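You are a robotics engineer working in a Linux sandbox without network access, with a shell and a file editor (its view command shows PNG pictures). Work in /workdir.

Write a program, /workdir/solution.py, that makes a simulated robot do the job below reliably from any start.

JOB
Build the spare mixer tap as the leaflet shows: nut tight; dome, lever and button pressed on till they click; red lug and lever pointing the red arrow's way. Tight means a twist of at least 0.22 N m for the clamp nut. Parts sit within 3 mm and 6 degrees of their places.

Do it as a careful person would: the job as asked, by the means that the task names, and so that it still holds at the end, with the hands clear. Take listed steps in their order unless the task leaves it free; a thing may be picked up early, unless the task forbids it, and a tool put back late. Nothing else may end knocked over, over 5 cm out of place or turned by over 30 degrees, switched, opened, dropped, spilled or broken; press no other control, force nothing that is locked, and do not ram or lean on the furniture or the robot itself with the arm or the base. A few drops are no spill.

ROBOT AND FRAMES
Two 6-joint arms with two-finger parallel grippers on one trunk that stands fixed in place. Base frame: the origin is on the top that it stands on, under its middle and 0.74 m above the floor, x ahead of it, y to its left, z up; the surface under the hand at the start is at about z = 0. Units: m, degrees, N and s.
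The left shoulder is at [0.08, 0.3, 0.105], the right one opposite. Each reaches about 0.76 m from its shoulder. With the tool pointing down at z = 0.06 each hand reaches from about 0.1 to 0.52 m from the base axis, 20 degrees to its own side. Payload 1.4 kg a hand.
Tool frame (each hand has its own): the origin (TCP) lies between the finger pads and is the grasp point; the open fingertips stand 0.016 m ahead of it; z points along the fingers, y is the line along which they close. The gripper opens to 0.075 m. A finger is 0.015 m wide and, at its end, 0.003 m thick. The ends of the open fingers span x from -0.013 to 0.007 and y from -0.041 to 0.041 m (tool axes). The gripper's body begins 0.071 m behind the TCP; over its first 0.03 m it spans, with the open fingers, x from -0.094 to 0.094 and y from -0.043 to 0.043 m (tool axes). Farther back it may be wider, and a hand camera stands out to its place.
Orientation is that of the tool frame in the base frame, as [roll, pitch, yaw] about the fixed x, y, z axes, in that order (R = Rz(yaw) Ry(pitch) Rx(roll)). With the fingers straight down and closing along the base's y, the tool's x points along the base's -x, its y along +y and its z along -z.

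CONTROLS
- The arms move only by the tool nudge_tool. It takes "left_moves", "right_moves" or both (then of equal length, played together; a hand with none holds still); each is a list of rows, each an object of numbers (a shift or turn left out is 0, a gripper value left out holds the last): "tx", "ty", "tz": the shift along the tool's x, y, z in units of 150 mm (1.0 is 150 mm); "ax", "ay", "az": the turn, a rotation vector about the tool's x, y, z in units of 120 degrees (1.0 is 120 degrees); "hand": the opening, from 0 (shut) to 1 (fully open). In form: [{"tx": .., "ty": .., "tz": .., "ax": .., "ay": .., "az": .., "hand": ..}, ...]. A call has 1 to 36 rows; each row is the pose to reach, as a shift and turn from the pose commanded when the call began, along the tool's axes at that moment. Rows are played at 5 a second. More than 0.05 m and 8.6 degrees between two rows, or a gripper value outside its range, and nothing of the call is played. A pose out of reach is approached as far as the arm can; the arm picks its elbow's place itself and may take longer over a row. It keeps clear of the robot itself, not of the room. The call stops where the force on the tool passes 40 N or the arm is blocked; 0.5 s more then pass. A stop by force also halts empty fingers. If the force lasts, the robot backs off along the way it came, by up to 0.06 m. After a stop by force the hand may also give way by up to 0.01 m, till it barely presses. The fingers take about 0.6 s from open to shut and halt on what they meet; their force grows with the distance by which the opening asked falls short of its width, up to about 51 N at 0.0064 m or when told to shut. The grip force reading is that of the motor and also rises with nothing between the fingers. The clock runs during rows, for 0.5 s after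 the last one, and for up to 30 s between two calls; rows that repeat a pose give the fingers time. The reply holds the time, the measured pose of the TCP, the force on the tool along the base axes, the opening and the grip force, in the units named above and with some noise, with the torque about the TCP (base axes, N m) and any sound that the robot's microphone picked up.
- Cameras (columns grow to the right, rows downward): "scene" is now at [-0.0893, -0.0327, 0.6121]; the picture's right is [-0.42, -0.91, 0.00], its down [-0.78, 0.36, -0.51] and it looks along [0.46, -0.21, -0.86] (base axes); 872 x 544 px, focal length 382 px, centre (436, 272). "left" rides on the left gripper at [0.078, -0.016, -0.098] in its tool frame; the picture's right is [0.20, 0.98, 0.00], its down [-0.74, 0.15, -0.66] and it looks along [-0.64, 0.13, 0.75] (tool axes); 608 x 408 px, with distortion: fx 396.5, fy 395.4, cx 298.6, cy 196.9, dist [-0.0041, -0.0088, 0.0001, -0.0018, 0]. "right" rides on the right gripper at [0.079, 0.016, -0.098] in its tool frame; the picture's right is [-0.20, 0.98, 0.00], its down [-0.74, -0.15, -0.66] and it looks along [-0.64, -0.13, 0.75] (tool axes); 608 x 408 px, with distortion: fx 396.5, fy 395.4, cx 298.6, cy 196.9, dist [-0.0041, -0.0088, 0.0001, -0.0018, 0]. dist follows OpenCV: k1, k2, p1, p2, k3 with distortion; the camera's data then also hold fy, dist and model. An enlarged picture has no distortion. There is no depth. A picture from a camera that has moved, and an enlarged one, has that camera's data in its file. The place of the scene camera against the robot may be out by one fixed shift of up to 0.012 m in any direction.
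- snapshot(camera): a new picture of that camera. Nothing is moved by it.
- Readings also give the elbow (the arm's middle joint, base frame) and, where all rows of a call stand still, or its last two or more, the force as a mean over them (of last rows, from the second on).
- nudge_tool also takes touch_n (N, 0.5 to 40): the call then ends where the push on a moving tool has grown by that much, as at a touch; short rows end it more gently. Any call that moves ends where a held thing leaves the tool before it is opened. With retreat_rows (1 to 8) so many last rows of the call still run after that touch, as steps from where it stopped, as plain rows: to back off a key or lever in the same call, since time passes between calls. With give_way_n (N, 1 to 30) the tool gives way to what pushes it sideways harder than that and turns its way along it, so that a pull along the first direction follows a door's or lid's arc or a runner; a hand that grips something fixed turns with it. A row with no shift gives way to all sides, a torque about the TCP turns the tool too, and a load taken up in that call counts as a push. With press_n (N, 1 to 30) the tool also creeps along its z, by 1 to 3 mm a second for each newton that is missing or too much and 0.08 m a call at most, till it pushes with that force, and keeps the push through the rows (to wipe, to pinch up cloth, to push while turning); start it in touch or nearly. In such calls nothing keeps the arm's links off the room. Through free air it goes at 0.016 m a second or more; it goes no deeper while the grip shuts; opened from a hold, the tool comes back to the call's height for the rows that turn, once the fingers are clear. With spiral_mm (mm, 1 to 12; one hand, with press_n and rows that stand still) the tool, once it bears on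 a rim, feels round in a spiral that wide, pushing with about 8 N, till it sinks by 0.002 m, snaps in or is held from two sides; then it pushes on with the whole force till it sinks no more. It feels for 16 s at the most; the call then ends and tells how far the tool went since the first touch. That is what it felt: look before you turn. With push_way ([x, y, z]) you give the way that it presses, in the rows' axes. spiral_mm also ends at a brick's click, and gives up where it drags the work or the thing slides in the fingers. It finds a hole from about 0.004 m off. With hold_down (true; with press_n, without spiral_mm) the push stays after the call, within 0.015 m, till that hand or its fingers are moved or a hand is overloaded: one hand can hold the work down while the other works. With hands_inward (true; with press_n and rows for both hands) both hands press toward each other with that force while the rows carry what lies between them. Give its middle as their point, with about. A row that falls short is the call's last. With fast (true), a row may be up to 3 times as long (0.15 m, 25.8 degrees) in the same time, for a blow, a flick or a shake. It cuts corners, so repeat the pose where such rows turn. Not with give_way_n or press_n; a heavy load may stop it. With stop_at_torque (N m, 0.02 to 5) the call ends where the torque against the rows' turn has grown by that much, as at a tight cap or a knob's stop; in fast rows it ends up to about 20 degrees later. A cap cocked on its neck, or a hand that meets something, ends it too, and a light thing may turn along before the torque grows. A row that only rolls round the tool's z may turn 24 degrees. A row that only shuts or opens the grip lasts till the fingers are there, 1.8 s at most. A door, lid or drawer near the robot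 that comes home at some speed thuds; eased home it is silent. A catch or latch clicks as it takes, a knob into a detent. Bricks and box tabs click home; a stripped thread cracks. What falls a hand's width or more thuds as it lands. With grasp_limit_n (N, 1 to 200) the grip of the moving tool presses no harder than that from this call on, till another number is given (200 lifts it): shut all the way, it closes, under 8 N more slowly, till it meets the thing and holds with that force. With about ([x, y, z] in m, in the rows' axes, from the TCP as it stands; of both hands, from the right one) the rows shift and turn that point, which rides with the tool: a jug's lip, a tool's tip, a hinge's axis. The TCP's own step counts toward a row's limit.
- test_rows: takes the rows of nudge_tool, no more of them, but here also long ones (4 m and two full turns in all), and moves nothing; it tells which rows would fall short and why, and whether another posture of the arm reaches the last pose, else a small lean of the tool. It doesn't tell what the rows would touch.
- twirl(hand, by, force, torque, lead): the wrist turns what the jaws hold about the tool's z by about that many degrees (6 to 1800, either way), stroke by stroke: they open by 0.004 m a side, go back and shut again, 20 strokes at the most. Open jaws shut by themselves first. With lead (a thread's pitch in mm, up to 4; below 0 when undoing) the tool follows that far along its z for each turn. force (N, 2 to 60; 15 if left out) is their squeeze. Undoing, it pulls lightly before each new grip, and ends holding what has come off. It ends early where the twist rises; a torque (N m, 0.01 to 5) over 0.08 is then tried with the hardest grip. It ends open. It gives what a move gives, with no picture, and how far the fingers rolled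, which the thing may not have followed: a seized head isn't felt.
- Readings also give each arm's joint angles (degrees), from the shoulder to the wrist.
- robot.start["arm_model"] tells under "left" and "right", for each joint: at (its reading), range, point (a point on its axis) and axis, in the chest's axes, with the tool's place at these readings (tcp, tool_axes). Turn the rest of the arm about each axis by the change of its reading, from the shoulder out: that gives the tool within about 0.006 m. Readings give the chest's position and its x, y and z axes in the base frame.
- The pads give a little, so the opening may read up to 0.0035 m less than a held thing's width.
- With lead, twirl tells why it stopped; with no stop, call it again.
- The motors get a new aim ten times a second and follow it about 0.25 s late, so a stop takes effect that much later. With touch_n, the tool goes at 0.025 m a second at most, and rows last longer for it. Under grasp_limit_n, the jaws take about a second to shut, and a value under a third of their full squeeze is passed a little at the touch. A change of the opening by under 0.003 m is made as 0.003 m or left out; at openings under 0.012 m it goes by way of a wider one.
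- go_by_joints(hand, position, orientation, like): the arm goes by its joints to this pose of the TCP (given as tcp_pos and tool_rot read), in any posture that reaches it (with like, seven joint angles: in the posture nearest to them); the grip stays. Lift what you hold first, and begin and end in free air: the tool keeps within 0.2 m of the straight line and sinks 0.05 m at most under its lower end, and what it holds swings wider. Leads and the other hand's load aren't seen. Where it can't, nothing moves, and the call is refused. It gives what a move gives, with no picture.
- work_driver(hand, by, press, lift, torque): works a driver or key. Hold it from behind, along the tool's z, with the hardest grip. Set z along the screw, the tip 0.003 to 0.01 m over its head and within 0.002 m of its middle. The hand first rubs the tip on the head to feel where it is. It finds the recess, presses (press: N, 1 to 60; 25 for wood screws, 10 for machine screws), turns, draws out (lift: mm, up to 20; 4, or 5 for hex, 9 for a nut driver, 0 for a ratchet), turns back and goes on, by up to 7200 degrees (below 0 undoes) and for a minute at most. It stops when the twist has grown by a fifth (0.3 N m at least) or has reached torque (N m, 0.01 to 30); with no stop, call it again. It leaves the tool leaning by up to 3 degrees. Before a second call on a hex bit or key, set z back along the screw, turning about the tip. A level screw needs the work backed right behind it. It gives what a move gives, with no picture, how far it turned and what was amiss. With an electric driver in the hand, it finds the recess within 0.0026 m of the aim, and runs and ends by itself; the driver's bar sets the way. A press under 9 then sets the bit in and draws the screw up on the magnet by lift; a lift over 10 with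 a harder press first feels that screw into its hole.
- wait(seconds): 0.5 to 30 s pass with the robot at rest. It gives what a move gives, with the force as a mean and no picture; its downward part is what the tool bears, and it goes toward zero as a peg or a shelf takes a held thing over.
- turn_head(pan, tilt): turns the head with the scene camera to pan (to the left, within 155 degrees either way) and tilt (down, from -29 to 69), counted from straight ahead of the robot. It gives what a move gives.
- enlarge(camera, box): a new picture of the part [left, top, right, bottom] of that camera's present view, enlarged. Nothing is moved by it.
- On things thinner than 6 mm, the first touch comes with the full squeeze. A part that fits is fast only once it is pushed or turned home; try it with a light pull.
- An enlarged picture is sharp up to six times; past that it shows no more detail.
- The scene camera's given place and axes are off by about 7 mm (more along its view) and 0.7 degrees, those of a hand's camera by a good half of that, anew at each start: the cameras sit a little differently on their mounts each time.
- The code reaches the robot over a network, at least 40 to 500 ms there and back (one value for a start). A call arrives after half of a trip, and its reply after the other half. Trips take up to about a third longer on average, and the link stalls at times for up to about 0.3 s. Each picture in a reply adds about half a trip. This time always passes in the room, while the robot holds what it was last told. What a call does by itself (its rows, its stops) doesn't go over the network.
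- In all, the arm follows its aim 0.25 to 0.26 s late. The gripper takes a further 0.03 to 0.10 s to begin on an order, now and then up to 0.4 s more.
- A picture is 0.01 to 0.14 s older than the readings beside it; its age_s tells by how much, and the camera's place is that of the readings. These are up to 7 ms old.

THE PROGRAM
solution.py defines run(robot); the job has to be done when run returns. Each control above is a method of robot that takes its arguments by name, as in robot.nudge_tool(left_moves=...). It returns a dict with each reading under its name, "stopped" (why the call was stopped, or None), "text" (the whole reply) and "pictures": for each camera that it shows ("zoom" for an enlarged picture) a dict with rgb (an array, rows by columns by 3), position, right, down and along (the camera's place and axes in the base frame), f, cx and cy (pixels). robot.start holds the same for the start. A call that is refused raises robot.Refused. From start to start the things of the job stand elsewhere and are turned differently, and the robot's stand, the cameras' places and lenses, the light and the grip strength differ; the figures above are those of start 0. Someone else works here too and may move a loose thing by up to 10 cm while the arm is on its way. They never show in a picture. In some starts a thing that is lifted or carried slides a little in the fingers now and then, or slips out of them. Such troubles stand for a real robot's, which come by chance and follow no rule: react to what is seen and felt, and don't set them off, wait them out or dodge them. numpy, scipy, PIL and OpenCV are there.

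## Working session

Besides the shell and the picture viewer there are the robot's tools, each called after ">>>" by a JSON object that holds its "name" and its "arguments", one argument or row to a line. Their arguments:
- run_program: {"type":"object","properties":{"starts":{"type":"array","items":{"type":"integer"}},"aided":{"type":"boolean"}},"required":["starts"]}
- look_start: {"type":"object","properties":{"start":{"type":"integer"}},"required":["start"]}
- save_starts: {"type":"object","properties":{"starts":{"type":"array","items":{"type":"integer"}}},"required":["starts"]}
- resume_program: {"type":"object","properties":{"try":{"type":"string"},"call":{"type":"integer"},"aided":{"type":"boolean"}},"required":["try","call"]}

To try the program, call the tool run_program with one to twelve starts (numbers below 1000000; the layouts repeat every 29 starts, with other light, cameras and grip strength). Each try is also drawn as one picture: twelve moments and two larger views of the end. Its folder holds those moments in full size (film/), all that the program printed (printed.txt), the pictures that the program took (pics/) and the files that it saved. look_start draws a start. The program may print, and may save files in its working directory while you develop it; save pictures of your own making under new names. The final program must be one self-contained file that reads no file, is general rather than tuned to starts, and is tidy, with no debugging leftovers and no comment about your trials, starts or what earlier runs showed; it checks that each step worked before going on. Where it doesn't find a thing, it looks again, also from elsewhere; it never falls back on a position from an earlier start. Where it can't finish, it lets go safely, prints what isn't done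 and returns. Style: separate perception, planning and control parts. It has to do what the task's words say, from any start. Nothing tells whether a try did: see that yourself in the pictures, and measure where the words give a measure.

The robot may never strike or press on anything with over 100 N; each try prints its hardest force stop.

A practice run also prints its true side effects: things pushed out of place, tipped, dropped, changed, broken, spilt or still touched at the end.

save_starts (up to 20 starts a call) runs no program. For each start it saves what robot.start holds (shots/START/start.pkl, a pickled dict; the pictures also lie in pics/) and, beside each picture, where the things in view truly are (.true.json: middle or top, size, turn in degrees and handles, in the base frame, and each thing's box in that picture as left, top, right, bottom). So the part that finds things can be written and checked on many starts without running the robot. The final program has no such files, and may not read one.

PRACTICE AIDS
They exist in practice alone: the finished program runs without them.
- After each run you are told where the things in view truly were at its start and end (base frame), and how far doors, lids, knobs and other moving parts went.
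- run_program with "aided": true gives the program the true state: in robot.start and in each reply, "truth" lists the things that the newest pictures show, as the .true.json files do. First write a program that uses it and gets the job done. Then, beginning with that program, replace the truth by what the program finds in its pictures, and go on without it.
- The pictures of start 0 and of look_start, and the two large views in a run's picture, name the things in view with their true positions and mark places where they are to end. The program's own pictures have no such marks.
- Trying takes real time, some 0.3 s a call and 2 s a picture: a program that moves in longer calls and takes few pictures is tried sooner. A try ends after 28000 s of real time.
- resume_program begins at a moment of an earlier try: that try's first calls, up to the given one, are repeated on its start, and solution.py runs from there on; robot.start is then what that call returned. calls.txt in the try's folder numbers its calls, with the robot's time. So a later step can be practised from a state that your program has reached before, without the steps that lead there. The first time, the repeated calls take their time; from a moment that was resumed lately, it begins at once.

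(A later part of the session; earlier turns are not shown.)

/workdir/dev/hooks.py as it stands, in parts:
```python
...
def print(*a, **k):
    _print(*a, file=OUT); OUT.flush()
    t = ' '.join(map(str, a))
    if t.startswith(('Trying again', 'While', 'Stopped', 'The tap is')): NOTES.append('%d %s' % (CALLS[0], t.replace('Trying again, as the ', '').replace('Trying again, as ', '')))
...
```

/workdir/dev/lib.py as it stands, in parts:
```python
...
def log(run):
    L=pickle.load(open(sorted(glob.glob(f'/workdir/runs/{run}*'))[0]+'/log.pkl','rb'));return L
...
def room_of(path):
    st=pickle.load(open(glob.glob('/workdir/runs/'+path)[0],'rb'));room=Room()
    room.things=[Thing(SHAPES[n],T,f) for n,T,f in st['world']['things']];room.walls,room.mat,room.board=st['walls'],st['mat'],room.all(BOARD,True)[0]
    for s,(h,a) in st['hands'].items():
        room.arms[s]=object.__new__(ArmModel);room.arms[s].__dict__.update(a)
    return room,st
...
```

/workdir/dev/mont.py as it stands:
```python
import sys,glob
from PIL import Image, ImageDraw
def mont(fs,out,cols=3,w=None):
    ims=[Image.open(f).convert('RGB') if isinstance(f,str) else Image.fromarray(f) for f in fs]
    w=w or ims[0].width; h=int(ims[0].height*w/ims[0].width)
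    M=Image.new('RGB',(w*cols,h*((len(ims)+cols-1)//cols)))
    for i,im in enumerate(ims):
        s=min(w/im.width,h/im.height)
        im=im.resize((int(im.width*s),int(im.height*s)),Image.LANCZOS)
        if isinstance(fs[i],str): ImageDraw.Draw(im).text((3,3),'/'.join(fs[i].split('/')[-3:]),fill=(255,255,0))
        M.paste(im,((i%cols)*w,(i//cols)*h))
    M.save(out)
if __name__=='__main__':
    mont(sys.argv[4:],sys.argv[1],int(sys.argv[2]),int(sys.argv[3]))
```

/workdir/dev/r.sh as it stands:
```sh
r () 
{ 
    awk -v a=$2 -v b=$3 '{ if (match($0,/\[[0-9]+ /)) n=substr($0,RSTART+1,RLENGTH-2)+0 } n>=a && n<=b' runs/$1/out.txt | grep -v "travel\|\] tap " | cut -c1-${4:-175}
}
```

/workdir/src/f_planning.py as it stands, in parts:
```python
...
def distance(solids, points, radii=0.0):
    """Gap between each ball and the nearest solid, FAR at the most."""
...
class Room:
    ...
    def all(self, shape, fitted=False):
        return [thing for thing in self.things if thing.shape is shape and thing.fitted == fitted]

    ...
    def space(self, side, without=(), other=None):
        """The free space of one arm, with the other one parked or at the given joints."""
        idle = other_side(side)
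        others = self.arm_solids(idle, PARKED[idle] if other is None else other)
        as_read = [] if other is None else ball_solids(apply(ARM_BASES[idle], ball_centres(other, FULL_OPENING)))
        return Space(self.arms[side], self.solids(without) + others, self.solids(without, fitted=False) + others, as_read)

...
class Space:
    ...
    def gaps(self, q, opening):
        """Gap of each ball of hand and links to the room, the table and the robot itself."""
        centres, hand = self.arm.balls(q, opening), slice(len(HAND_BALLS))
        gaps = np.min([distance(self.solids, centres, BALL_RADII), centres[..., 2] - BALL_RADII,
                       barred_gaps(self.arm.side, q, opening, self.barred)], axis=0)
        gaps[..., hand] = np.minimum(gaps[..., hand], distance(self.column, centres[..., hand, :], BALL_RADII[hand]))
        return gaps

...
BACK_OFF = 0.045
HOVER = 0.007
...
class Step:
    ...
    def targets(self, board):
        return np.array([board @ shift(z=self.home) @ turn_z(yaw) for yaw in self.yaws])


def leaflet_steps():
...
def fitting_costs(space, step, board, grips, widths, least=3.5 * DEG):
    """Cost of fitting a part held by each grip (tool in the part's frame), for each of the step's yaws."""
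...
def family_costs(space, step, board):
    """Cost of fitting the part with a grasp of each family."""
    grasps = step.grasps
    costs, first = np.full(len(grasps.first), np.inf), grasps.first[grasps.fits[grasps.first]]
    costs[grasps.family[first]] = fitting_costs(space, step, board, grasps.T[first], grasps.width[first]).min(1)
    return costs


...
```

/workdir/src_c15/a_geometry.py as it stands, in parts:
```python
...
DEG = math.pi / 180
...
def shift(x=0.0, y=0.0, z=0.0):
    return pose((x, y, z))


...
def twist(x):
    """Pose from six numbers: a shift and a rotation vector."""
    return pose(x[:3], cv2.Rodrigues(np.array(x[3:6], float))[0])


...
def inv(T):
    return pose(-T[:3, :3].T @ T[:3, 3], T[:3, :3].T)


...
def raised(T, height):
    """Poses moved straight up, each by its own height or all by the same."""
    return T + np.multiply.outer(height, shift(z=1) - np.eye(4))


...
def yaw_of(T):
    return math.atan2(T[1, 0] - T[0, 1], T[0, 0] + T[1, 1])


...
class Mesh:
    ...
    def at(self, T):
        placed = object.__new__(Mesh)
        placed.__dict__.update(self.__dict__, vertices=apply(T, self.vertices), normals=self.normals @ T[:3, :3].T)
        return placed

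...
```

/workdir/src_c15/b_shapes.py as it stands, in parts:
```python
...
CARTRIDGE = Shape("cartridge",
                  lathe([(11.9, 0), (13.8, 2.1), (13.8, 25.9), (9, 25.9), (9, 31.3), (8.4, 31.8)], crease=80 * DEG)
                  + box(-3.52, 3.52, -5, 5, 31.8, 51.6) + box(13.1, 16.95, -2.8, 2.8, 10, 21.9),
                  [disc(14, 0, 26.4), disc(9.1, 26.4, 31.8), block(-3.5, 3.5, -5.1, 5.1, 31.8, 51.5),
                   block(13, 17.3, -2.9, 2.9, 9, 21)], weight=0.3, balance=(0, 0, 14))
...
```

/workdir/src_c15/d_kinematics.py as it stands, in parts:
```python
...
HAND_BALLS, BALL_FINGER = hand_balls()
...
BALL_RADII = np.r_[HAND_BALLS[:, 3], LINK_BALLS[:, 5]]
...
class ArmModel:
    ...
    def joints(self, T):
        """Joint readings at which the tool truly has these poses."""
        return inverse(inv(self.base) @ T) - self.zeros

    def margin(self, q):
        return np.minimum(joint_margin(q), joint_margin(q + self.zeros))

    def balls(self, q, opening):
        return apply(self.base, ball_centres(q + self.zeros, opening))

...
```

```bash
cd /workdir; . dev/r.sh; sed -n 240,310p runs/039_start129/out.txt | cut -c1-190; ls runs/039_start129/*.pkl; sed -n 80,140p dev/lib.py
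```

```text
[260 395s] tap 1 [-0.69  0.62  2.23 -0.05 -0.15  0.05] True
   [261 397s] lower to 132.2 lag 2.9 miss [-0.83 -0.48  2.87  0.62  0.01 -0.18] F [1.2 0.6 0.2] M [ 0.    0.01 -0.03] op 47.6 16.1
   [263 399s] settled miss [ 0.54  0.78  3.93  0.21 -0.42  0.17] F [1.6 2.2 0.6] M [-0.02  0.01  0.  ] op 47.6 16.3
   [264 400s] lower to 121.2 lag -7.9 miss [-0.24 -0.31 -7.76 -1.09  0.1   0.16] F [0.2 0.8 0.1] M [-0.01 -0.01  0.01] op 47.6 16.2
   [265 402s] lower to 108.4 lag -0.6 miss [ 0.06 -0.27 -0.6  -0.35 -0.2   0.17] F [1.  2.4 2.2] M [-0.04  0.02  0.  ] op 47.6 16.3
   [266 403s] bear [2.5] at 108.4 lag -2.5 miss [-1.01 -0.94 -2.44 -0.59 -0.24  0.22] F [-0.2 -0.9  2. ] M [ 0.07 -0.07  0.03] op 47.6 16.5
   BIAS bearing ring felt [-0.97 -1.09 -1.51 -0.59 -0.24  0.22]
   [268 405s] fingers miss [ 0.21  0.04  0.97  0.14 -0.19  0.06] F [0.1 0.6 0.7] M [ 0.04  0.03 -0.02] op 63.4 0.1
   [270 412s] travel miss [-0.    1.07  0.14  0.19 -0.07 -0.09] F [ 0.8 -0.7 -0.2] M [0.02 0.05 0.  ] op 63.4 0.1
[271 412s] ontap bearing ring 0.67 169 [  0.22  -0.11 104.17  -0.31   0.07 170.27]
== [272 412s] cartridge [ 157.38 -180.49   -0.01] right 3.6  [155.  50.   0.]
   [273 420s] travel miss [ 0.66  0.26 -0.82 -0.1   0.14 -0.17] F [ 0.1 -0.3 -0.5] M [ 0.01  0.   -0.02] op 24.4 0.0
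[274 420s] front cartridge 0.81 270 [ 156.56 -183.1     1.55] -154 0 [-0.82 -2.61  1.56 -0.24  0.2  -0.9 ]
   [275 422s] settled miss [ 0.18 -0.49 -0.42 -0.07  0.26 -0.01] F [ 0.1 -0.3  0.1] M [-0.05  0.02  0.01] op 24.4 0.0
   [278 425s] settled miss [-0.66 -0.18 -0.56  0.    0.05  0.07] F [ 0.6 -0.5 -0.2] M [ 0.01 -0.01  0.02] op 24.4 0.0
   [279 426s] fingers miss [ 0.13 -0.37 -0.48 -0.27 -0.08 -0.02] F [-1.4 -1.  -0.8] M [0.03 0.   0.05] op 6.0 28.7
   [281 432s] travel miss [ 0.8  -0.72  0.95 -0.05  0.01  0.49] F [-0.2 -0.4 -0.4] M [ 0.   -0.02  0.02] op 6.0 29.1
[282 432s] held 0.75 221 [-1.55 -0.25  1.15 -0.01  2.46 -0.19]
   [283 434s] lower to 0.0 lag -0.3 miss [ 0.23 -1.45 -0.28 -0.06  0.29  0.25] F [0.  0.5 0.7] M [-0.03  0.01  0.01] op 6.2 29.9
   [284 436s] bear [3.] at 0.0 lag -0.7 miss [-0.4  -1.48 -0.68 -0.1  -0.1   0.05] F [ 0.4 -0.8  3.2] M [-0.03  0.03  0.  ] op 6.2 29.7
   [286 438s] fingers miss [-0.   -0.5  -0.19 -0.    0.   -0.  ] F [ 0.7  0.8 -0.7] M [-0.02 -0.05 -0.01] op 22.1 0.1
   [288 444s] travel miss [-0.36 -0.03  0.48 -0.03  0.01  0.3 ] F [-0.1  0.  -0.2] M [ 0.    0.01 -0.03] op 22.1 0.1
[290 444s] front board 0.94 368 [289.09 249.12  -0.07] -178 0 [ 0.07  0.   -0.07 -0.01  0.01 -0.02]
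[292 444s] front cartridge 0.81 271 [153.72  49.49   4.85] -60 0 [-0.18 -1.85  5.53  0.04 -0.01 29.91]
== survey [292 444s] lack [] 374 44
== [292 444s] cartridge [155.68  50.02  -0.15] right 3.5  [120.  50.   0.]
   [293 452s] travel miss [ 0.24  0.38 -0.29  0.19 -0.04 -0.02] F [-0.3 -0.3  0.1] M [0.04 0.   0.01] op 44.2 0.1
[294 452s] front cartridge 0.70 235 [154.81  47.4   -0.8 ] 120 0 [-1.64  0.29 -0.65 -0.35  0.15 30.2 ]
== [294 452s] cartridge [154.81  47.4   -0.8 ] left 1.4  None
   [295 458s] travel miss [ 0.7   2.06 -0.35 -0.31  0.23  0.18] F [-0.1  0.6  0. ] M [ 0.   -0.01  0.  ] op 44.2 0.0
   [296 463s] travel miss [ 0.42 -0.33 -1.03  0.16  0.09 -0.11] F [ 0.2 -0.1  0.2] M [ 0.    0.02 -0.03] op 26.0 0.0
[297 463s] front cartridge 0.77 236 [154.29  48.97   1.81] 120 0 [-0.53  1.57  2.61  0.08  0.15 -0.08]
   [298 465s] settled miss [ 0.61  0.25 -0.19  0.05 -0.3  -0.03] F [ 0.  -0.3  0.5] M [0.02 0.   0.04] op 26.0 0.0
   [299 466s] settled miss [ 0.54  0.56 -0.43  0.11 -0.04  0.07] F [-1.3 -0.3 -0.3] M [-0.03  0.02  0.01] op 26.0 0.0
   [300 468s] fingers miss [-0.85 -0.35 -1.16  0.06  0.03 -0.18] F [-1.5  2.2  0. ] M [-0.02  0.04 -0.02] op 9.1 35.9
   [302 475s] travel miss [ 0.01  0.44 -1.27  0.    0.16  0.14] F [ 0.  -0.5 -0.3] M [-0.02 -0.05  0.04] op 9.1 35.7
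[303 475s]   tapfit 0.91 53 [ 0.24  0.39  1.   -0.03  0.13  0.07]
[303 475s] held 0.79 246 [-1.92 -0.1   1.08 -0.06  2.4  -0.8 ]
[303 475s] tap 1 [ 0.25  0.39  1.   -0.03  0.13  0.07] True
   [304 477s] settled miss [-0.46 -0.32 -0.63  0.16  0.06 -0.3 ] F [ 0.5  0.3 -0.5] M [-0.04  0.   -0.02] op 9.1 36.5
Trying again, as the cartridge cannot be fitted as it is held.
   [307 484s] travel miss [-0.66  0.69 -1.08  0.16 -0.06 -0.09] F [ 0.3  0.4 -0.5] M [-0.02  0.03 -0.04] op 9.1 35.7
[308 484s] held 0.78 242 [-0.09 -0.11  0.09 -0.33 -0.09 -0.21]
   [309 486s] lower to 0.0 lag 1.6 miss [ 0.2  -1.51  1.57 -0.26 -0.14 -0.15] F [-0.1 -0.9  1.5] M [0.02 0.01 0.01] op 9.1 35.5
   [310 487s] bear [3.] at 0.0 lag 1.4 miss [ 0.11 -1.01 -0.23 -0.1  -0.02 -0.15] F [ 0.4 -0.9  1.8] M [0.   0.   0.01] op 9.1 35.5
   [312 489s] fingers miss [ 0.09 -1.01  0.09 -0.08 -0.06 -0.1 ] F [ 0.2 -0.4  0.2] M [ 0.01 -0.02 -0.04] op 25.2 0.0
   [314 496s] travel miss [-0.71 -0.76  1.19  0.37 -0.06  0.03] F [-0.1 -0.5  0. ] M [ 0.01 -0.02  0.04] op 25.2 0.0
[316 496s] front board 0.94 366 [289.1  249.13  -0.08] -178 0 [ 0.08  0.01 -0.08 -0.02  0.01 -0.02]
[318 496s] front cartridge 0.81 271 [153.38  48.24   4.83] -60 0 [-0.18 -3.36  3.46  0.12 -0.13 -0.28]
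== survey [318 496s] lack [] 375 45
== [319 496s] cartridge [155.33  48.75  -0.17] right 3.5  [120.  50.   0.]
   [320 504s] travel miss [ 1.52  1.15  2.09  0.65 -0.29 -0.04] F [ 0.4 -0.2  0.5] M [-0.01  0.05  0.01] op 44.2 0.1
[321 504s] front cartridge 0.72 238 [154.4   46.1   -0.76] 120 0 [-2.47  0.07 -0.59 -0.47  0.04 -0.06]
== [321 504s] cartridge [154.4   46.1   -0.76] left 2.1  None
   [322 510s] travel miss [ 1.03  0.77  0.18 -0.13  0.16  0.49] F [ 0.8 -0.1  0.2] M [ 0.   -0.01  0.03] op 44.2 0.1
   [323 515s] travel miss [-0.1  -0.38  0.07  0.08 -0.13 -0.1 ] F [ 0.6 -0.2 -0.7] M [-0.04  0.04  0.  ] op 25.2 0.1
[324 515s] front cartridge 0.71 217 [154.13  47.8    1.95] 119 0 [-0.27  1.7   2.71  0.13  0.07 -0.09]
   [325 517s] settled miss [ 0.61 -0.58  1.24  0.14 -0.06  0.09] F [0.8 0.4 0.2] M [-0.03  0.   -0.01] op 25.2 0.1
   [326 518s] settled miss [0.45 0.23 0.13 0.31 0.05 0.1 ] F [-0.4  0.3  1.2] M [ 0.02 -0.01  0.  ] op 25.2 0.0
   [327 520s] fingers miss [-0.02  0.62 -1.39  0.26  0.13 -0.15] F [-1.   0.5 -0.6] M [ 0.01 -0.01 -0.06] op 9.1 28.4
   [329 527s] travel miss [ 0.36 -0.27 -0.21  0.07  0.05  0.07] F [-0.9 -0.3 -1.1] M [-0.06  0.    0.03] op 9.1 28.4
[330 527s]   tapfit 0.96 50 [0.52 0.36 0.95 0.03 0.01 0.01]
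[330 527s] held 0.78 235 [-2.81 -0.1   0.57  0.05  2.43 -0.99]
[330 527s] tap 1 [0.52 0.36 0.95 0.03 0.01 0.01] True
   [332 530s] settled miss [ 0.01 -0.61  0.12  0.1  -0.21 -0.14] F [0.5 0.1 0.3] M [ 0.    0.02 -0.02] op 9.1 29.1
Trying again, as the cartridge cannot be fitted as it is held.
   [335 537s] travel miss [-0.07 -0.91  0.75 -0.08  0.14  0.15] F [0.5 0.3 0.5] M [ 0.02  0.01 -0.02] op 9.1 28.6
[336 537s] held 0.79 245 [-0.15 -0.23  0.25 -0.59 -0.05 -0.06]
   [337 540s] lower to 0.0 lag 1.6 miss [ 0.07 -1.09  1.53 -0.2  -0.19  0.26] F [0.3 0.4 0.5] M [ 0.03  0.03 -0.01] op 9.1 28.3
   [338 541s] bear [3.] at 0.0 lag 1.2 miss [ 0.38 -0.8  -0.36  0.09  0.12  0.01] F [-1.1 -0.3  2.7] M [0.02 0.01 0.02] op 9.1 28.8
   [340 543s] fingers miss [-0.   -0.21  0.47 -0.09  0.14 -0.1 ] F [0.2 0.9 0.7] M [ 0.02 -0.02  0.  ] op 25.2 0.2
runs/039_start129/log.pkl
runs/039_start129/state_080_gasket.pkl
runs/039_start129/state_107_deck_plate.pkl
runs/039_start129/state_134_bearing_ring.pkl
runs/039_start129/state_157_spout.pkl
runs/039_start129/state_215_bearing_ring.pkl
runs/039_start129/state_271_cartridge.pkl
    elif sh is LEAFLET: R=turn_z(yaw+90*DEG)
    else: R=turn_z(yaw-90*DEG)
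    mid=sh.middle
    if sh is SPOUT:
        mid=np.array([.0855,0,.063]);R=R@(turn_y(t['tilt']*DEG) if t['tilt']<60 else turn_x(90*DEG))
    T=pose(t['centre'])@R@pose(-mid)
    if sh is not SPOUT and t['tilt']<3: T[2,3]=t['foot_top_z'][0]
    return Thing(sh,T)
def layout(st):
    out=[]
    for c in('scene','left','right'):
        for t in json.load(open(f'/workdir/shots/{st}/pics/000_{c}.true.json'))['things']:
            if t['name'] in TRUE_SHAPES and abs(t['centre'][1])<.8 and not any(o['name']==t['name'] and o['centre']==t['centre'] for o in out): out.append(t)
    return [thing_of(t) for t in out]
U6=np.r_[[1e3]*3,[1/DEG]*3]
SHAPES={s.name:s for s in TRUE_SHAPES.values()}
def log(run):
    L=pickle.load(open(sorted(glob.glob(f'/workdir/runs/{run}*'))[0]+'/log.pkl','rb'));return L
def view_of(e):
    p=dict(e['pic']);p['rgb']=cv2.imdecode(p['rgb'],1);v=View(p)
    if 'C' in e:v.T=e['C']
    return v
def track(L,side,start):
    """per nudge: commanded joints of all rows, measured joints after"""
    aim=tool_of(start,side);out=[];B=inv(ARM_BASES[side])
    for e in L:
        rows=e['args'].get(side+'_moves')
        if e['name']!='nudge_tool' or not rows:continue
        P=[aim@twist(np.array([r[k] for k in ROW_KEYS])*ROW_UNITS) for r in rows]
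        m=tool_of(e['r'],side);out.append((e['n'],inverse(B@np.array([aim]+P),True),inverse(B@m,True),e))
        aim=m if e['r']['stopped'] else P[-1]
    return out
def scatter(sets,out,cols=3,size=420):
    ims=[]
    for title,x,y,xr,yr in sets:
        im=np.full((size*2//3,size,3),255,np.uint8);H,W=im.shape[:2]
        fx=lambda v:int((v-xr[0])/(xr[1]-xr[0])*W);fy=lambda v:int(H-(v-yr[0])/(yr[1]-yr[0])*H)
        for g in np.linspace(*xr,9):cv2.line(im,(fx(g),0),(fx(g),H),(225,225,225));cv2.putText(im,'%.2g'%g,(fx(g),H-3),0,.35,(0,0,0))
        for g in np.linspace(*yr,9):cv2.line(im,(0,fy(g)),(W,fy(g)),(225,225,225));cv2.putText(im,'%.2g'%g,(2,fy(g)),0,.35,(0,0,0))
        for a,b in zip(x,y):cv2.circle(im,(fx(np.clip(a,*xr)),fy(np.clip(b,*yr))),2,(200,0,0),-1)
        cv2.putText(im,title,(40,15),0,.5,(0,0,200));ims.append(im)
    mont(ims,out,cols,size)
def jr(r,side):
    a=np.array(r[side+'_joint angles']);s=-1 if side=='left' else 1
    return np.array([s*a[0],a[1],a[3]-90,a[4],s*(90-a[5]),s*a[6]])*DEG
def items_from(run,name,ns,mesh,reach=.012,tilt=.006,yaw=.03):
    L=log(run);out=[]
    for n in ns:
        e=L[[x['n'] for x in L].index(n)];v=view_of(e);W=e['world'];fing=(fingers_at(e['opening']),inv(e['mount']))
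        ld=W['loads'].get(e['side'])
        if ld and W['things'][ld[0]][0]==name:T=e['C']@inv(e['mount'])@ld[1];tl=.08
        else:T=min([t[1] for t in W['things'] if t[0]==name],key=lambda T:norm(T[:3,3]-apply(e['C']@inv(e['mount']),[0,0,.05])));tl=tilt
        T,f=locate(v,mesh,T,[reach/2]*3+[tl,tl,yaw],[fing],reach)
        out.append(dict(view=v,T=inv(v.T)@T,blockers=[fing],T0=T,n=n,e=e))
    return out
def room_of(path):
    st=pickle.load(open(glob.glob('/workdir/runs/'+path)[0],'rb'));room=Room()
    room.things=[Thing(SHAPES[n],T,f) for n,T,f in st['world']['things']];room.walls,room.mat,room.board=st['walls'],st['mat'],room.all(BOARD,True)[0]
    for s,(h,a) in st['hands'].items():
        room.arms[s]=object.__new__(ArmModel);room.arms[s].__dict__.update(a)
    return room,st
```

View /workdir/runs/039_start129/film.png

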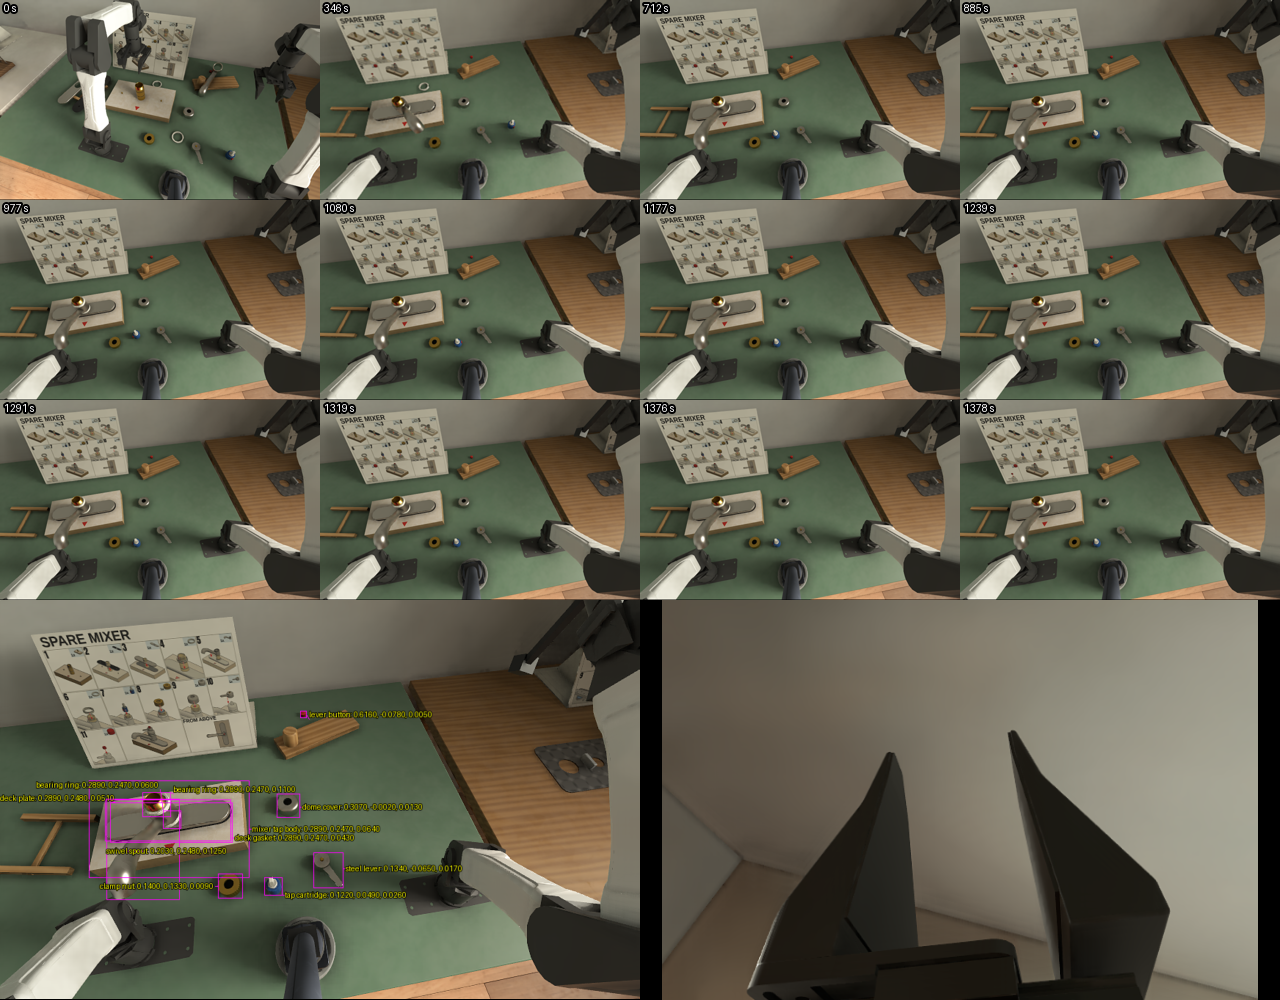

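```bash
cd /workdir/dev; cat > t129.py <<'E'
from lib import *
room,st=room_of('039_start129/state_271_cartridge.pkl')
step=leaflet_steps()[5]
thing=room.all(CARTRIDGE)[0]
print([ (t.shape.name,t.fitted,(t.T[:3,3]*1e3).round(0),round(yaw_of(t.T)/DEG)) for t in room.things])
g=step.grasps
for side in room.arms:
    sp=room.space(side,[thing]);c=family_costs(sp,step,room.board.T)+g.cost[g.first]
    for k in np.argsort(c)[:8]:
        T=g.T[g.first[k]];at=step.targets(room.board.T)[0]@T
        q=sp.arm.joints(np.array([at,raised(at,step.entry+HOVER-step.home),at@shift(z=-BACK_OFF)]))
        gp=sp.gaps(q,0.026)
        print(side,k,round(c[k],2),g.width[g.first[k]],'lean',round(np.arccos(-T[2,2])/DEG),(sp.arm.margin(q)/DEG).round(1),(q[1]/DEG).round(0),(gp.min(1)*1e3).round(1),gp.argmin(1))
L=log('039_start129')
for e in L:
    if e['n'] in (303,330) and 'world' in e: print(e['n'],e['world']['loads'])
E
python t129.py; grep -n "LIMITS\|def joint_margin" -A3 ../src/d_kinematics.py | head -30
```

```text
[('board', True, array([289., 249.,   0.]), -178), ('leaflet', False, array([603., 271.,   0.]), -1), ('spout stand', False, array([497., -32.,   0.]), -70), ('plate rest', False, array([305., 528.,   0.]), 79), ('deck plate', True, array([289., 249.,  45.]), -178), ('gasket', True, array([289., 249.,  41.]), -178), ('spout', True, array([289., 249.,  64.]), 179), ('clamp nut', False, array([140., 136.,   0.]), 0), ('cartridge', False, array([ 157., -180.,   -0.]), -153), ('button', False, array([613., -78.,  -0.]), 0), ('lever', False, array([155., -51.,  -0.]), -158), ('dome', False, array([304.,   1.,   0.]), 0), ('bearing ring', True, array([289., 249.,  56.]), -178), ('bearing ring', True, array([289., 249., 105.]), -178)]
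left 394 0.63 0.010199999999999999 lean 25 [25.7 19.4 15.3] [-13. -20.  17.  68.   5. -19.] [11.3 10.  12.7] [67 67 67]
left 428 1.14 0.010199999999999999 lean 30 [29.8 23.7 19.2] [-15. -24.  22.  64.   6. -20.] [ 4.5 14.2 17.6] [65 67 67]
left 360 1.15 0.010199999999999999 lean 20 [21.5 15.2 11.2] [-12. -15.  13.  72.   3. -19.] [7.2 6.  7.9] [67 67 67]
left 326 2.47 0.010199999999999999 lean 15 [17.4 10.9  7.1] [-11. -11.   9.  77.   1. -18.] [3.3 2.1 3.3] [67 67 67]
left 600 inf 0.028 lean 50 [-31.9 -31.9 -36. ] [ -30.   15.    1.  114.   32. -150.] [-26.1 -25.5 -33.2] [67 67 67]
left 601 inf 0.028 lean 50 [-38.5 -38.5 -41.6] [ -28.   18.   -3.  117.   27. -157.] [-29.  -28.5 -36.7] [67 67 67]
left 602 inf 0.028 lean 50 [-44.4 -44.4 -46.7] [ -25.   22.   -7.  121.   22. -162.] [-30.6 -30.3 -38.2] [67 67 67]
left 603 inf 0.028 lean 50 [-49.7 -49.7 -51.4] [ -22.   24.  -10.  123.   17. -168.] [-31.  -30.8 -37.8] [67 67 67]
right 0 inf 0.028 lean 40 [-515.7 -515.7 -515.7] [ 82.  nan  nan  nan -37. -99.] [nan nan nan] [0 0 0]
right 1 inf 0.028 lean 40 [-515.7 -515.7 -515.7] [  82.   nan   nan   nan  -35. -112.] [nan nan nan] [0 0 0]
right 2 inf 0.028 lean 40 [-9.8 -9.8 -6.5] [  80.   48.  -47.   61.  -31. -125.] [-13.9  -9.8  -2.1] [53 56 53]
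right 3 inf 0.028 lean 40 [-22.1 -22.1 -19.5] [  79.   38.  -28.   46.  -26. -137.] [-5.5 10.6 19.2] [22 53 35]
right 4 inf 0.028 lean 40 [-33.6 -33.7 -31.7] [  76.   32.  -18.   37.  -20. -149.] [-5.5 17.6 28.3] [ 0  1 23]
right 5 inf 0.028 lean 40 [-44.5 -44.6 -43.4] [  73.   28.  -11.   31.  -12. -160.] [-5.5 17.6 28.3] [0 1 1]
right 6 inf 0.028 lean 40 [-55.  -55.  -54.6] [  70.   26.   -8.   28.   -3. -170.] [-5.5 17.6 28.3] [22  1 23]
right 7 inf 0.028 lean 40 [  -3.4 -515.7 -515.7] [ 54.  nan  nan  nan  39. 121.] [-5.5  nan  nan] [22  0  0]
303 {'left': (8, array([[ 0.8667,  0.0003, -0.4989,  0.0235],
       [ 0.0013, -1.    ,  0.0016,  0.    ],
       [-0.4989, -0.002 , -0.8667,  0.0471],
       [ 0.    ,  0.    ,  0.    ,  1.    ]]))}
330 {'left': (8, array([[ 0.8686,  0.0005, -0.4956,  0.0238],
       [ 0.0017, -1.    ,  0.0018,  0.    ],
       [-0.4956, -0.0024, -0.8686,  0.0475],
       [ 0.    ,  0.    ,  0.    ,  1.    ]]))}
62:def joint_margin(q):
63-    """Least distance of any joint from its end, or of the wrist from where the first joint would lose its say."""
64-    upper, fore, pitch = q[..., 1], q[..., 1:3].sum(-1), q[..., 1:4].sum(-1)
65-    out = SHOULDER + UPPER_ARM * np.sin(upper) + FOREARM[0] * np.cos(fore) + FOREARM[1] * np.sin(fore) \
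```

```bash
cd /workdir/dev; cat > t129b.py <<'E'
from lib import *
room,st=room_of('039_start129/state_271_cartridge.pkl')
step=leaflet_steps()[5]
thing=room.all(CARTRIDGE)[0]
L=log('039_start129')
sp=room.space('left',[thing])
print(len(HAND_BALLS),HAND_BALLS[60:])
for e in L:
    if e['n'] in (303,330) and 'world' in e:
        held=e['world']['loads']['left'][1]
        for name,h in (('planned',held),('meas',held@twist(np.array([-1.92e-3,0,1.08e-3,0,2.4*DEG,0])))):
            at=step.targets(room.board.T)[0]@inv(h)
            q=sp.arm.joints(np.array([at,raised(at,step.entry+HOVER-step.home),at@shift(z=-BACK_OFF)]))
            gp=sp.gaps(q,0.026)
            print(name,fitting_costs(sp,step,room.board.T,inv(h)[None],np.array([.009]),DEG),(gp.min(1)*1e3).round(1),gp.argmin(1))
            b=sp.arm.balls(q,.026)[0]
            print((distance(sp.solids,b,BALL_RADII)*1e3).round(0)[60:72], b[65])
E
python t129b.py; sed -n 305,440p ../runs/039_start129/out.txt | grep "==\|held\|Trying" | cut -c1-150
```

```text
67 [[-0.084  0.    -0.098  0.02 ]
 [-0.044  0.    -0.14   0.032]
 [ 0.005  0.    -0.121  0.01 ]
 [ 0.03   0.    -0.119  0.013]
 [ 0.055  0.    -0.117  0.016]
 [ 0.087  0.014 -0.111  0.023]
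 [ 0.087 -0.014 -0.111  0.023]]
planned [[0.5104]] [ 4.2 14.1 17.5] [65 67 67]
[50. 50. 50. 50. 40.  4.  8. 16. 50. 50. 50. 50.] [0.1548 0.2591 0.2104]
meas [[0.1212]] [ 9.2 12.2 15.2] [65 67 67]
[50. 50. 50. 50. 44.  9. 13. 14. 50. 50. 50. 50.] [0.1574 0.2592 0.2149]
planned [[0.3884]] [ 5.3 13.9 17.2] [65 67 67]
[50. 50. 50. 50. 41.  5.  9. 15. 50. 50. 50. 50.] [0.1553 0.259  0.2114]
meas [[0.0864]] [10.3 12.  14.9] [65 67 67]
[50. 50. 50. 50. 45. 10. 14. 13. 50. 50. 50. 50.] [0.1579 0.2591 0.2159]
Trying again, as the cartridge cannot be fitted as it is held.
[336 537s] held 0.79 245 [-0.15 -0.23  0.25 -0.59 -0.05 -0.06]
== survey [346 550s] lack [] 375 44
== [347 550s] cartridge [155.1   50.24  -0.08] right 3.5  [120.  50.   0.]
== [349 558s] cartridge [154.45  47.58  -0.87] left 2.8  None
[358 581s] held 0.80 246 [-1.78 -0.02  0.67  0.2   2.38 -0.73]
Trying again, as the cartridge cannot be fitted as it is held.
[364 590s] held 0.80 247 [-0.19 -0.17  0.29 -0.35 -0.02  0.09]
== survey [374 603s] lack [] 374 44
== [375 603s] cartridge [155.39  50.86  -0.19] right 3.5  [120.  50.   0.]
== [377 611s] cartridge [154.45  48.61  -0.49] left 3.5  None
[386 634s] held 0.79 248 [-1.62 -0.    0.6   0.18  2.54 -0.67]
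Trying again, as the cartridge cannot be fitted as it is held.
[393 644s] held 0.81 253 [-0.22 -0.17  0.36 -0.44  0.08 -0.03]
== survey [403 656s] lack [] 375 45
== [404 656s] cartridge [155.41  48.75  -0.08] right 3.5  [120.  50.   0.]
== [406 665s] cartridge [155.52  45.62  -0.9 ] left 4.2  None
[415 688s] held 0.79 242 [-2.2  -0.1   0.71  0.18  2.35 -1.08]
Trying again, as the cartridge cannot be fitted as it is held.
[421 698s] held 0.78 243 [-0.19 -0.03  0.24 -0.32  0.02 -0.19]
== survey [431 710s] lack [] 373 44
== [432 710s] cartridge [155.17  50.82  -0.22] right 3.9  [155.  50.   0.]
== [434 718s] cartridge [154.29  49.03   0.06] left 4.9  None
[443 741s] held 0.79 238 [-2.97 -0.17  0.58 -0.09  1.93 -0.78]
Trying again, as the cartridge cannot be fitted as it is held.
[449 752s] held 0.80 247 [-0.22 -0.13  0.39 -0.38  0.07 -0.13]
== survey [459 764s] lack [] 374 43
== [460 764s] cartridge [154.09  50.53   0.14] right 3.5  [120.  50.   0.]
== [462 772s] cartridge [153.15  47.86  -0.78] left 5.6  None
[471 795s] held 0.78 236 [-2.85 -0.27 -0.26 -0.12  2.19 -0.55]
Trying again, as the cartridge cannot be fitted as it is held.
[477 805s] held 0.80 247 [-0.26 -0.21  0.49 -0.53  0.14 -0.03]
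```

```bash
cd /workdir; . dev/r.sh; r 039_start132 478 530 | cut -c1-165 | head -70; ls runs/039_start132/*.pkl;  ls runs/039_start132/fit_4[89]* runs/039_start132/fit_5[012]*
```

```text
   [478 788s] fingers miss [ 0.01 -0.31  0.21  0.04 -0.13 -0.07] F [ 1.1 -0.1 -0.2] M [-0.03  0.01 -0.03] op 51.2 0.1
[481 793s] ontap lever 0.83 299 [  0.26  -0.1  141.67   0.06   0.11   0.09]
== [482 793s] button [ 340.42 -306.24   -0.24] right 3.2  None
[484 798s] front button 0.81 339 [ 344.8  -310.12    3.54] -0 0 [ 4.37 -3.88  3.78 -0.19  0.02 -0.  ]
   [486 801s] settled miss [ 0.24  0.46  0.28  0.13  0.06 -0.2 ] F [-0.1  0.1 -0.6] M [ 0.03 -0.03  0.02] op 33.3 0.1
   [487 802s] settled miss [ 0.12  0.1   0.25 -0.15 -0.03  0.02] F [-0.9  0.6  0.6] M [0.03 0.02 0.01] op 33.3 0.0
   [488 804s] fingers miss [-0.06  0.02 -0.24 -0.06 -0.08  0.01] F [-0.5  0.2  0.9] M [ 0.01  0.04 -0.01] op 15.8 52.5
[492 813s]   tapfit 0.90 143 [ 0.29 -0.27 -0.3  -0.05  0.15 -0.01]
[492 813s] held 0.82 156 [ 0.18  0.59 -2.55  0.03 -2.03  0.13]
[492 813s]   tapfit 0.90 143 [ 0.29 -0.27 -0.3  -0.05  0.15 -0.01]
   [493 815s] settled miss [-0.07  0.51 -1.65 -0.43  0.17 -0.1 ] F [ 0.   0.  -0.7] M [-0.02 -0.02  0.02] op 15.8 53.3
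[493 815s] witness None
[494 815s]   tapfit 0.85 193 [ 2.29 -1.08 -0.07 -0.09  0.18 -0.15]
[494 815s] held 0.83 163 [ 0.46  0.17 -0.83  0.   -0.49  0.14]
   [495 816s] settled miss [ 0.23 -0.01 -0.05 -0.02  0.12 -0.26] F [-0.9 -2.4 -2.6] M [ 0.02 -0.05  0.01] op 15.8 53.5
[496 816s]   tapfit 0.82 178 [ 2.1  -1.15 -0.38 -0.11  0.15 -0.12]
[496 816s] held 0.83 163 [ 0.24  0.08 -0.26 -0.04  0.31  0.17]
   [497 818s] lower to 171.1 lag -1.3 miss [ 0.75  0.24 -1.26 -0.27  0.32 -0.19] F [0.1 1.6 1.7] M [-0.04  0.04  0.03] op 15.8 52.4
   [499 820s] settled miss [-0.33 -1.02  3.54  0.32 -0.22 -0.04] F [0.5 0.5 1.1] M [-0.01  0.02  0.01] op 15.8 53.1
   [500 822s] lower to 165.7 lag 4.3 miss [ 0.23  0.89  4.26  0.7  -0.25  0.06] F [0.1 0.9 1.9] M [-0.04  0.01  0.  ] op 15.8 52.9
   [501 823s] bear [2.5] at 165.7 lag 3.1 miss [-0.39  0.93 -1.21 -0.09  0.08  0.17] F [-0.6 -0.4  1.9] M [0.02 0.   0.03] op 15.8 52.9
   [502 824s] bear [2.5] at 165.7 lag 3.3 miss [-0.39  0.95  0.17  0.03  0.06  0.14] F [1.  2.  4.3] M [-0.02  0.01 -0.01] op 15.8 53.1
   BIAS button felt [-0.41  0.96  5.29  0.03  0.06  0.14]
   [503 826s] push 9 miss [-1.    0.86 -2.09 -0.01  0.33  0.35] F [-0.7 -0.3  8.1] M [-0.02  0.04  0.05] op 15.8 53.4
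   [504 828s] push 14 miss [-2.9   0.2  -4.14 -0.46  0.75  0.61] F [ 0.6 -2.7 12.1] M [-0.05  0.08 -0.02] op 15.8 53.2
   [505 830s] push 18 miss [-3.02 -0.52 -6.64 -0.68  0.97  0.69] F [-0.1  0.6 18.2] M [-0.09  0.08  0.  ] op 15.8 53.2
   [508 834s] fingers miss [ 0.9  -0.69  1.72  0.11 -0.48  0.07] F [ 0.  -1.7 -0.7] M [0.04 0.   0.03] op 31.7 0.1
[511 840s] ontap button 0.32 86 [   0.32   -0.09  169.37    0.08    0.45 -129.4 ]
Trying again, as the button does not sit right.
[513 840s] front board 0.98 212 [255.04 188.12  -0.23] 126 0 [ 0.1   0.02 -0.23  0.03  0.   -0.02]
[514 840s] ontap button 0.29 78 [   0.25   -0.06  169.3     0.09    0.54 -129.4 ]
   forget button [257.2  189.18 169.  ]
[515 840s] ontap button 0.32 86 [   0.31   -0.08  169.23    0.31    0.6  -129.4 ]
[517 840s] front button 0.76 45 [362.35 253.7   41.7 ] -0 0 [ 1.78 -3.81  0.8   0.15  0.07 -0.  ]
[517 840s] IDENT button 0.76 45 [351.2  246.76  55.7 ] t0
[518 840s] front button 0.00 0 [384. 263.   0.] 0 0 [0. 0. 0. 0. 0. 0.]
[518 840s] IDENT button 0.00 0 [386.72 264.67  -3.5 ] t0
[519 840s] front button 0.15 36 [  43.94 -212.75   -2.27] -0 0 [-1.06  4.25 -2.27  0.08 -0.05 -0.  ]
[519 840s] IDENT button 0.22 46 [  46.   -212.65    7.85] t88
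[520 840s] front button 0.20 53 [ 32.94 200.94   5.46] -0 0 [ 2.94 -5.06  5.46 -0.02 -0.22 -0.  ]
[520 840s] IDENT button 0.51 162 [ 25.2  205.51   7.63] t80
[524 850s] board 0.54 161 [ 1.69 -0.63 -2.19 -0.09  0.03  0.02]
[527 853s] board 0.67 246 [-1.36 -0.84  1.    0.08  0.1  -0.07]
== survey [529 856s] lack ['button'] 123 35
runs/039_start132/log.pkl
runs/039_start132/state_058_gasket.pkl
runs/039_start132/state_084_deck_plate.pkl
runs/039_start132/state_108_bearing_ring.pkl
runs/039_start132/state_137_spout.pkl
runs/039_start132/state_175_bearing_ring.pkl
runs/039_start132/state_217_cartridge.pkl
runs/039_start132/state_309_clamp_nut.pkl
runs/039_start132/state_338_tighten.pkl
runs/039_start132/state_394_dome.pkl
runs/039_start132/state_426_lever.pkl
runs/039_start132/state_481_button.pkl
runs/039_start132/fit_481_ontap.jpg
runs/039_start132/fit_484_front.jpg
runs/039_start132/fit_492_held.jpg
runs/039_start132/fit_494_held.jpg
runs/039_start132/fit_496_held.jpg
runs/039_start132/fit_511_ontap.jpg
runs/039_start132/fit_513_front.jpg
runs/039_start132/fit_514_ontap.jpg
runs/039_start132/fit_515_ontap.jpg
runs/039_start132/fit_517_front.jpg
runs/039_start132/fit_517_ident.jpg
runs/039_start132/fit_518_front.jpg
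runs/039_start132/fit_518_ident.jpg
runs/039_start132/fit_519_front.jpg
runs/039_start132/fit_519_ident.jpg
runs/039_start132/fit_520_front.jpg
runs/039_start132/fit_520_ident.jpg
runs/039_start132/fit_524_board.jpg
runs/039_start132/fit_527_board.jpg
```

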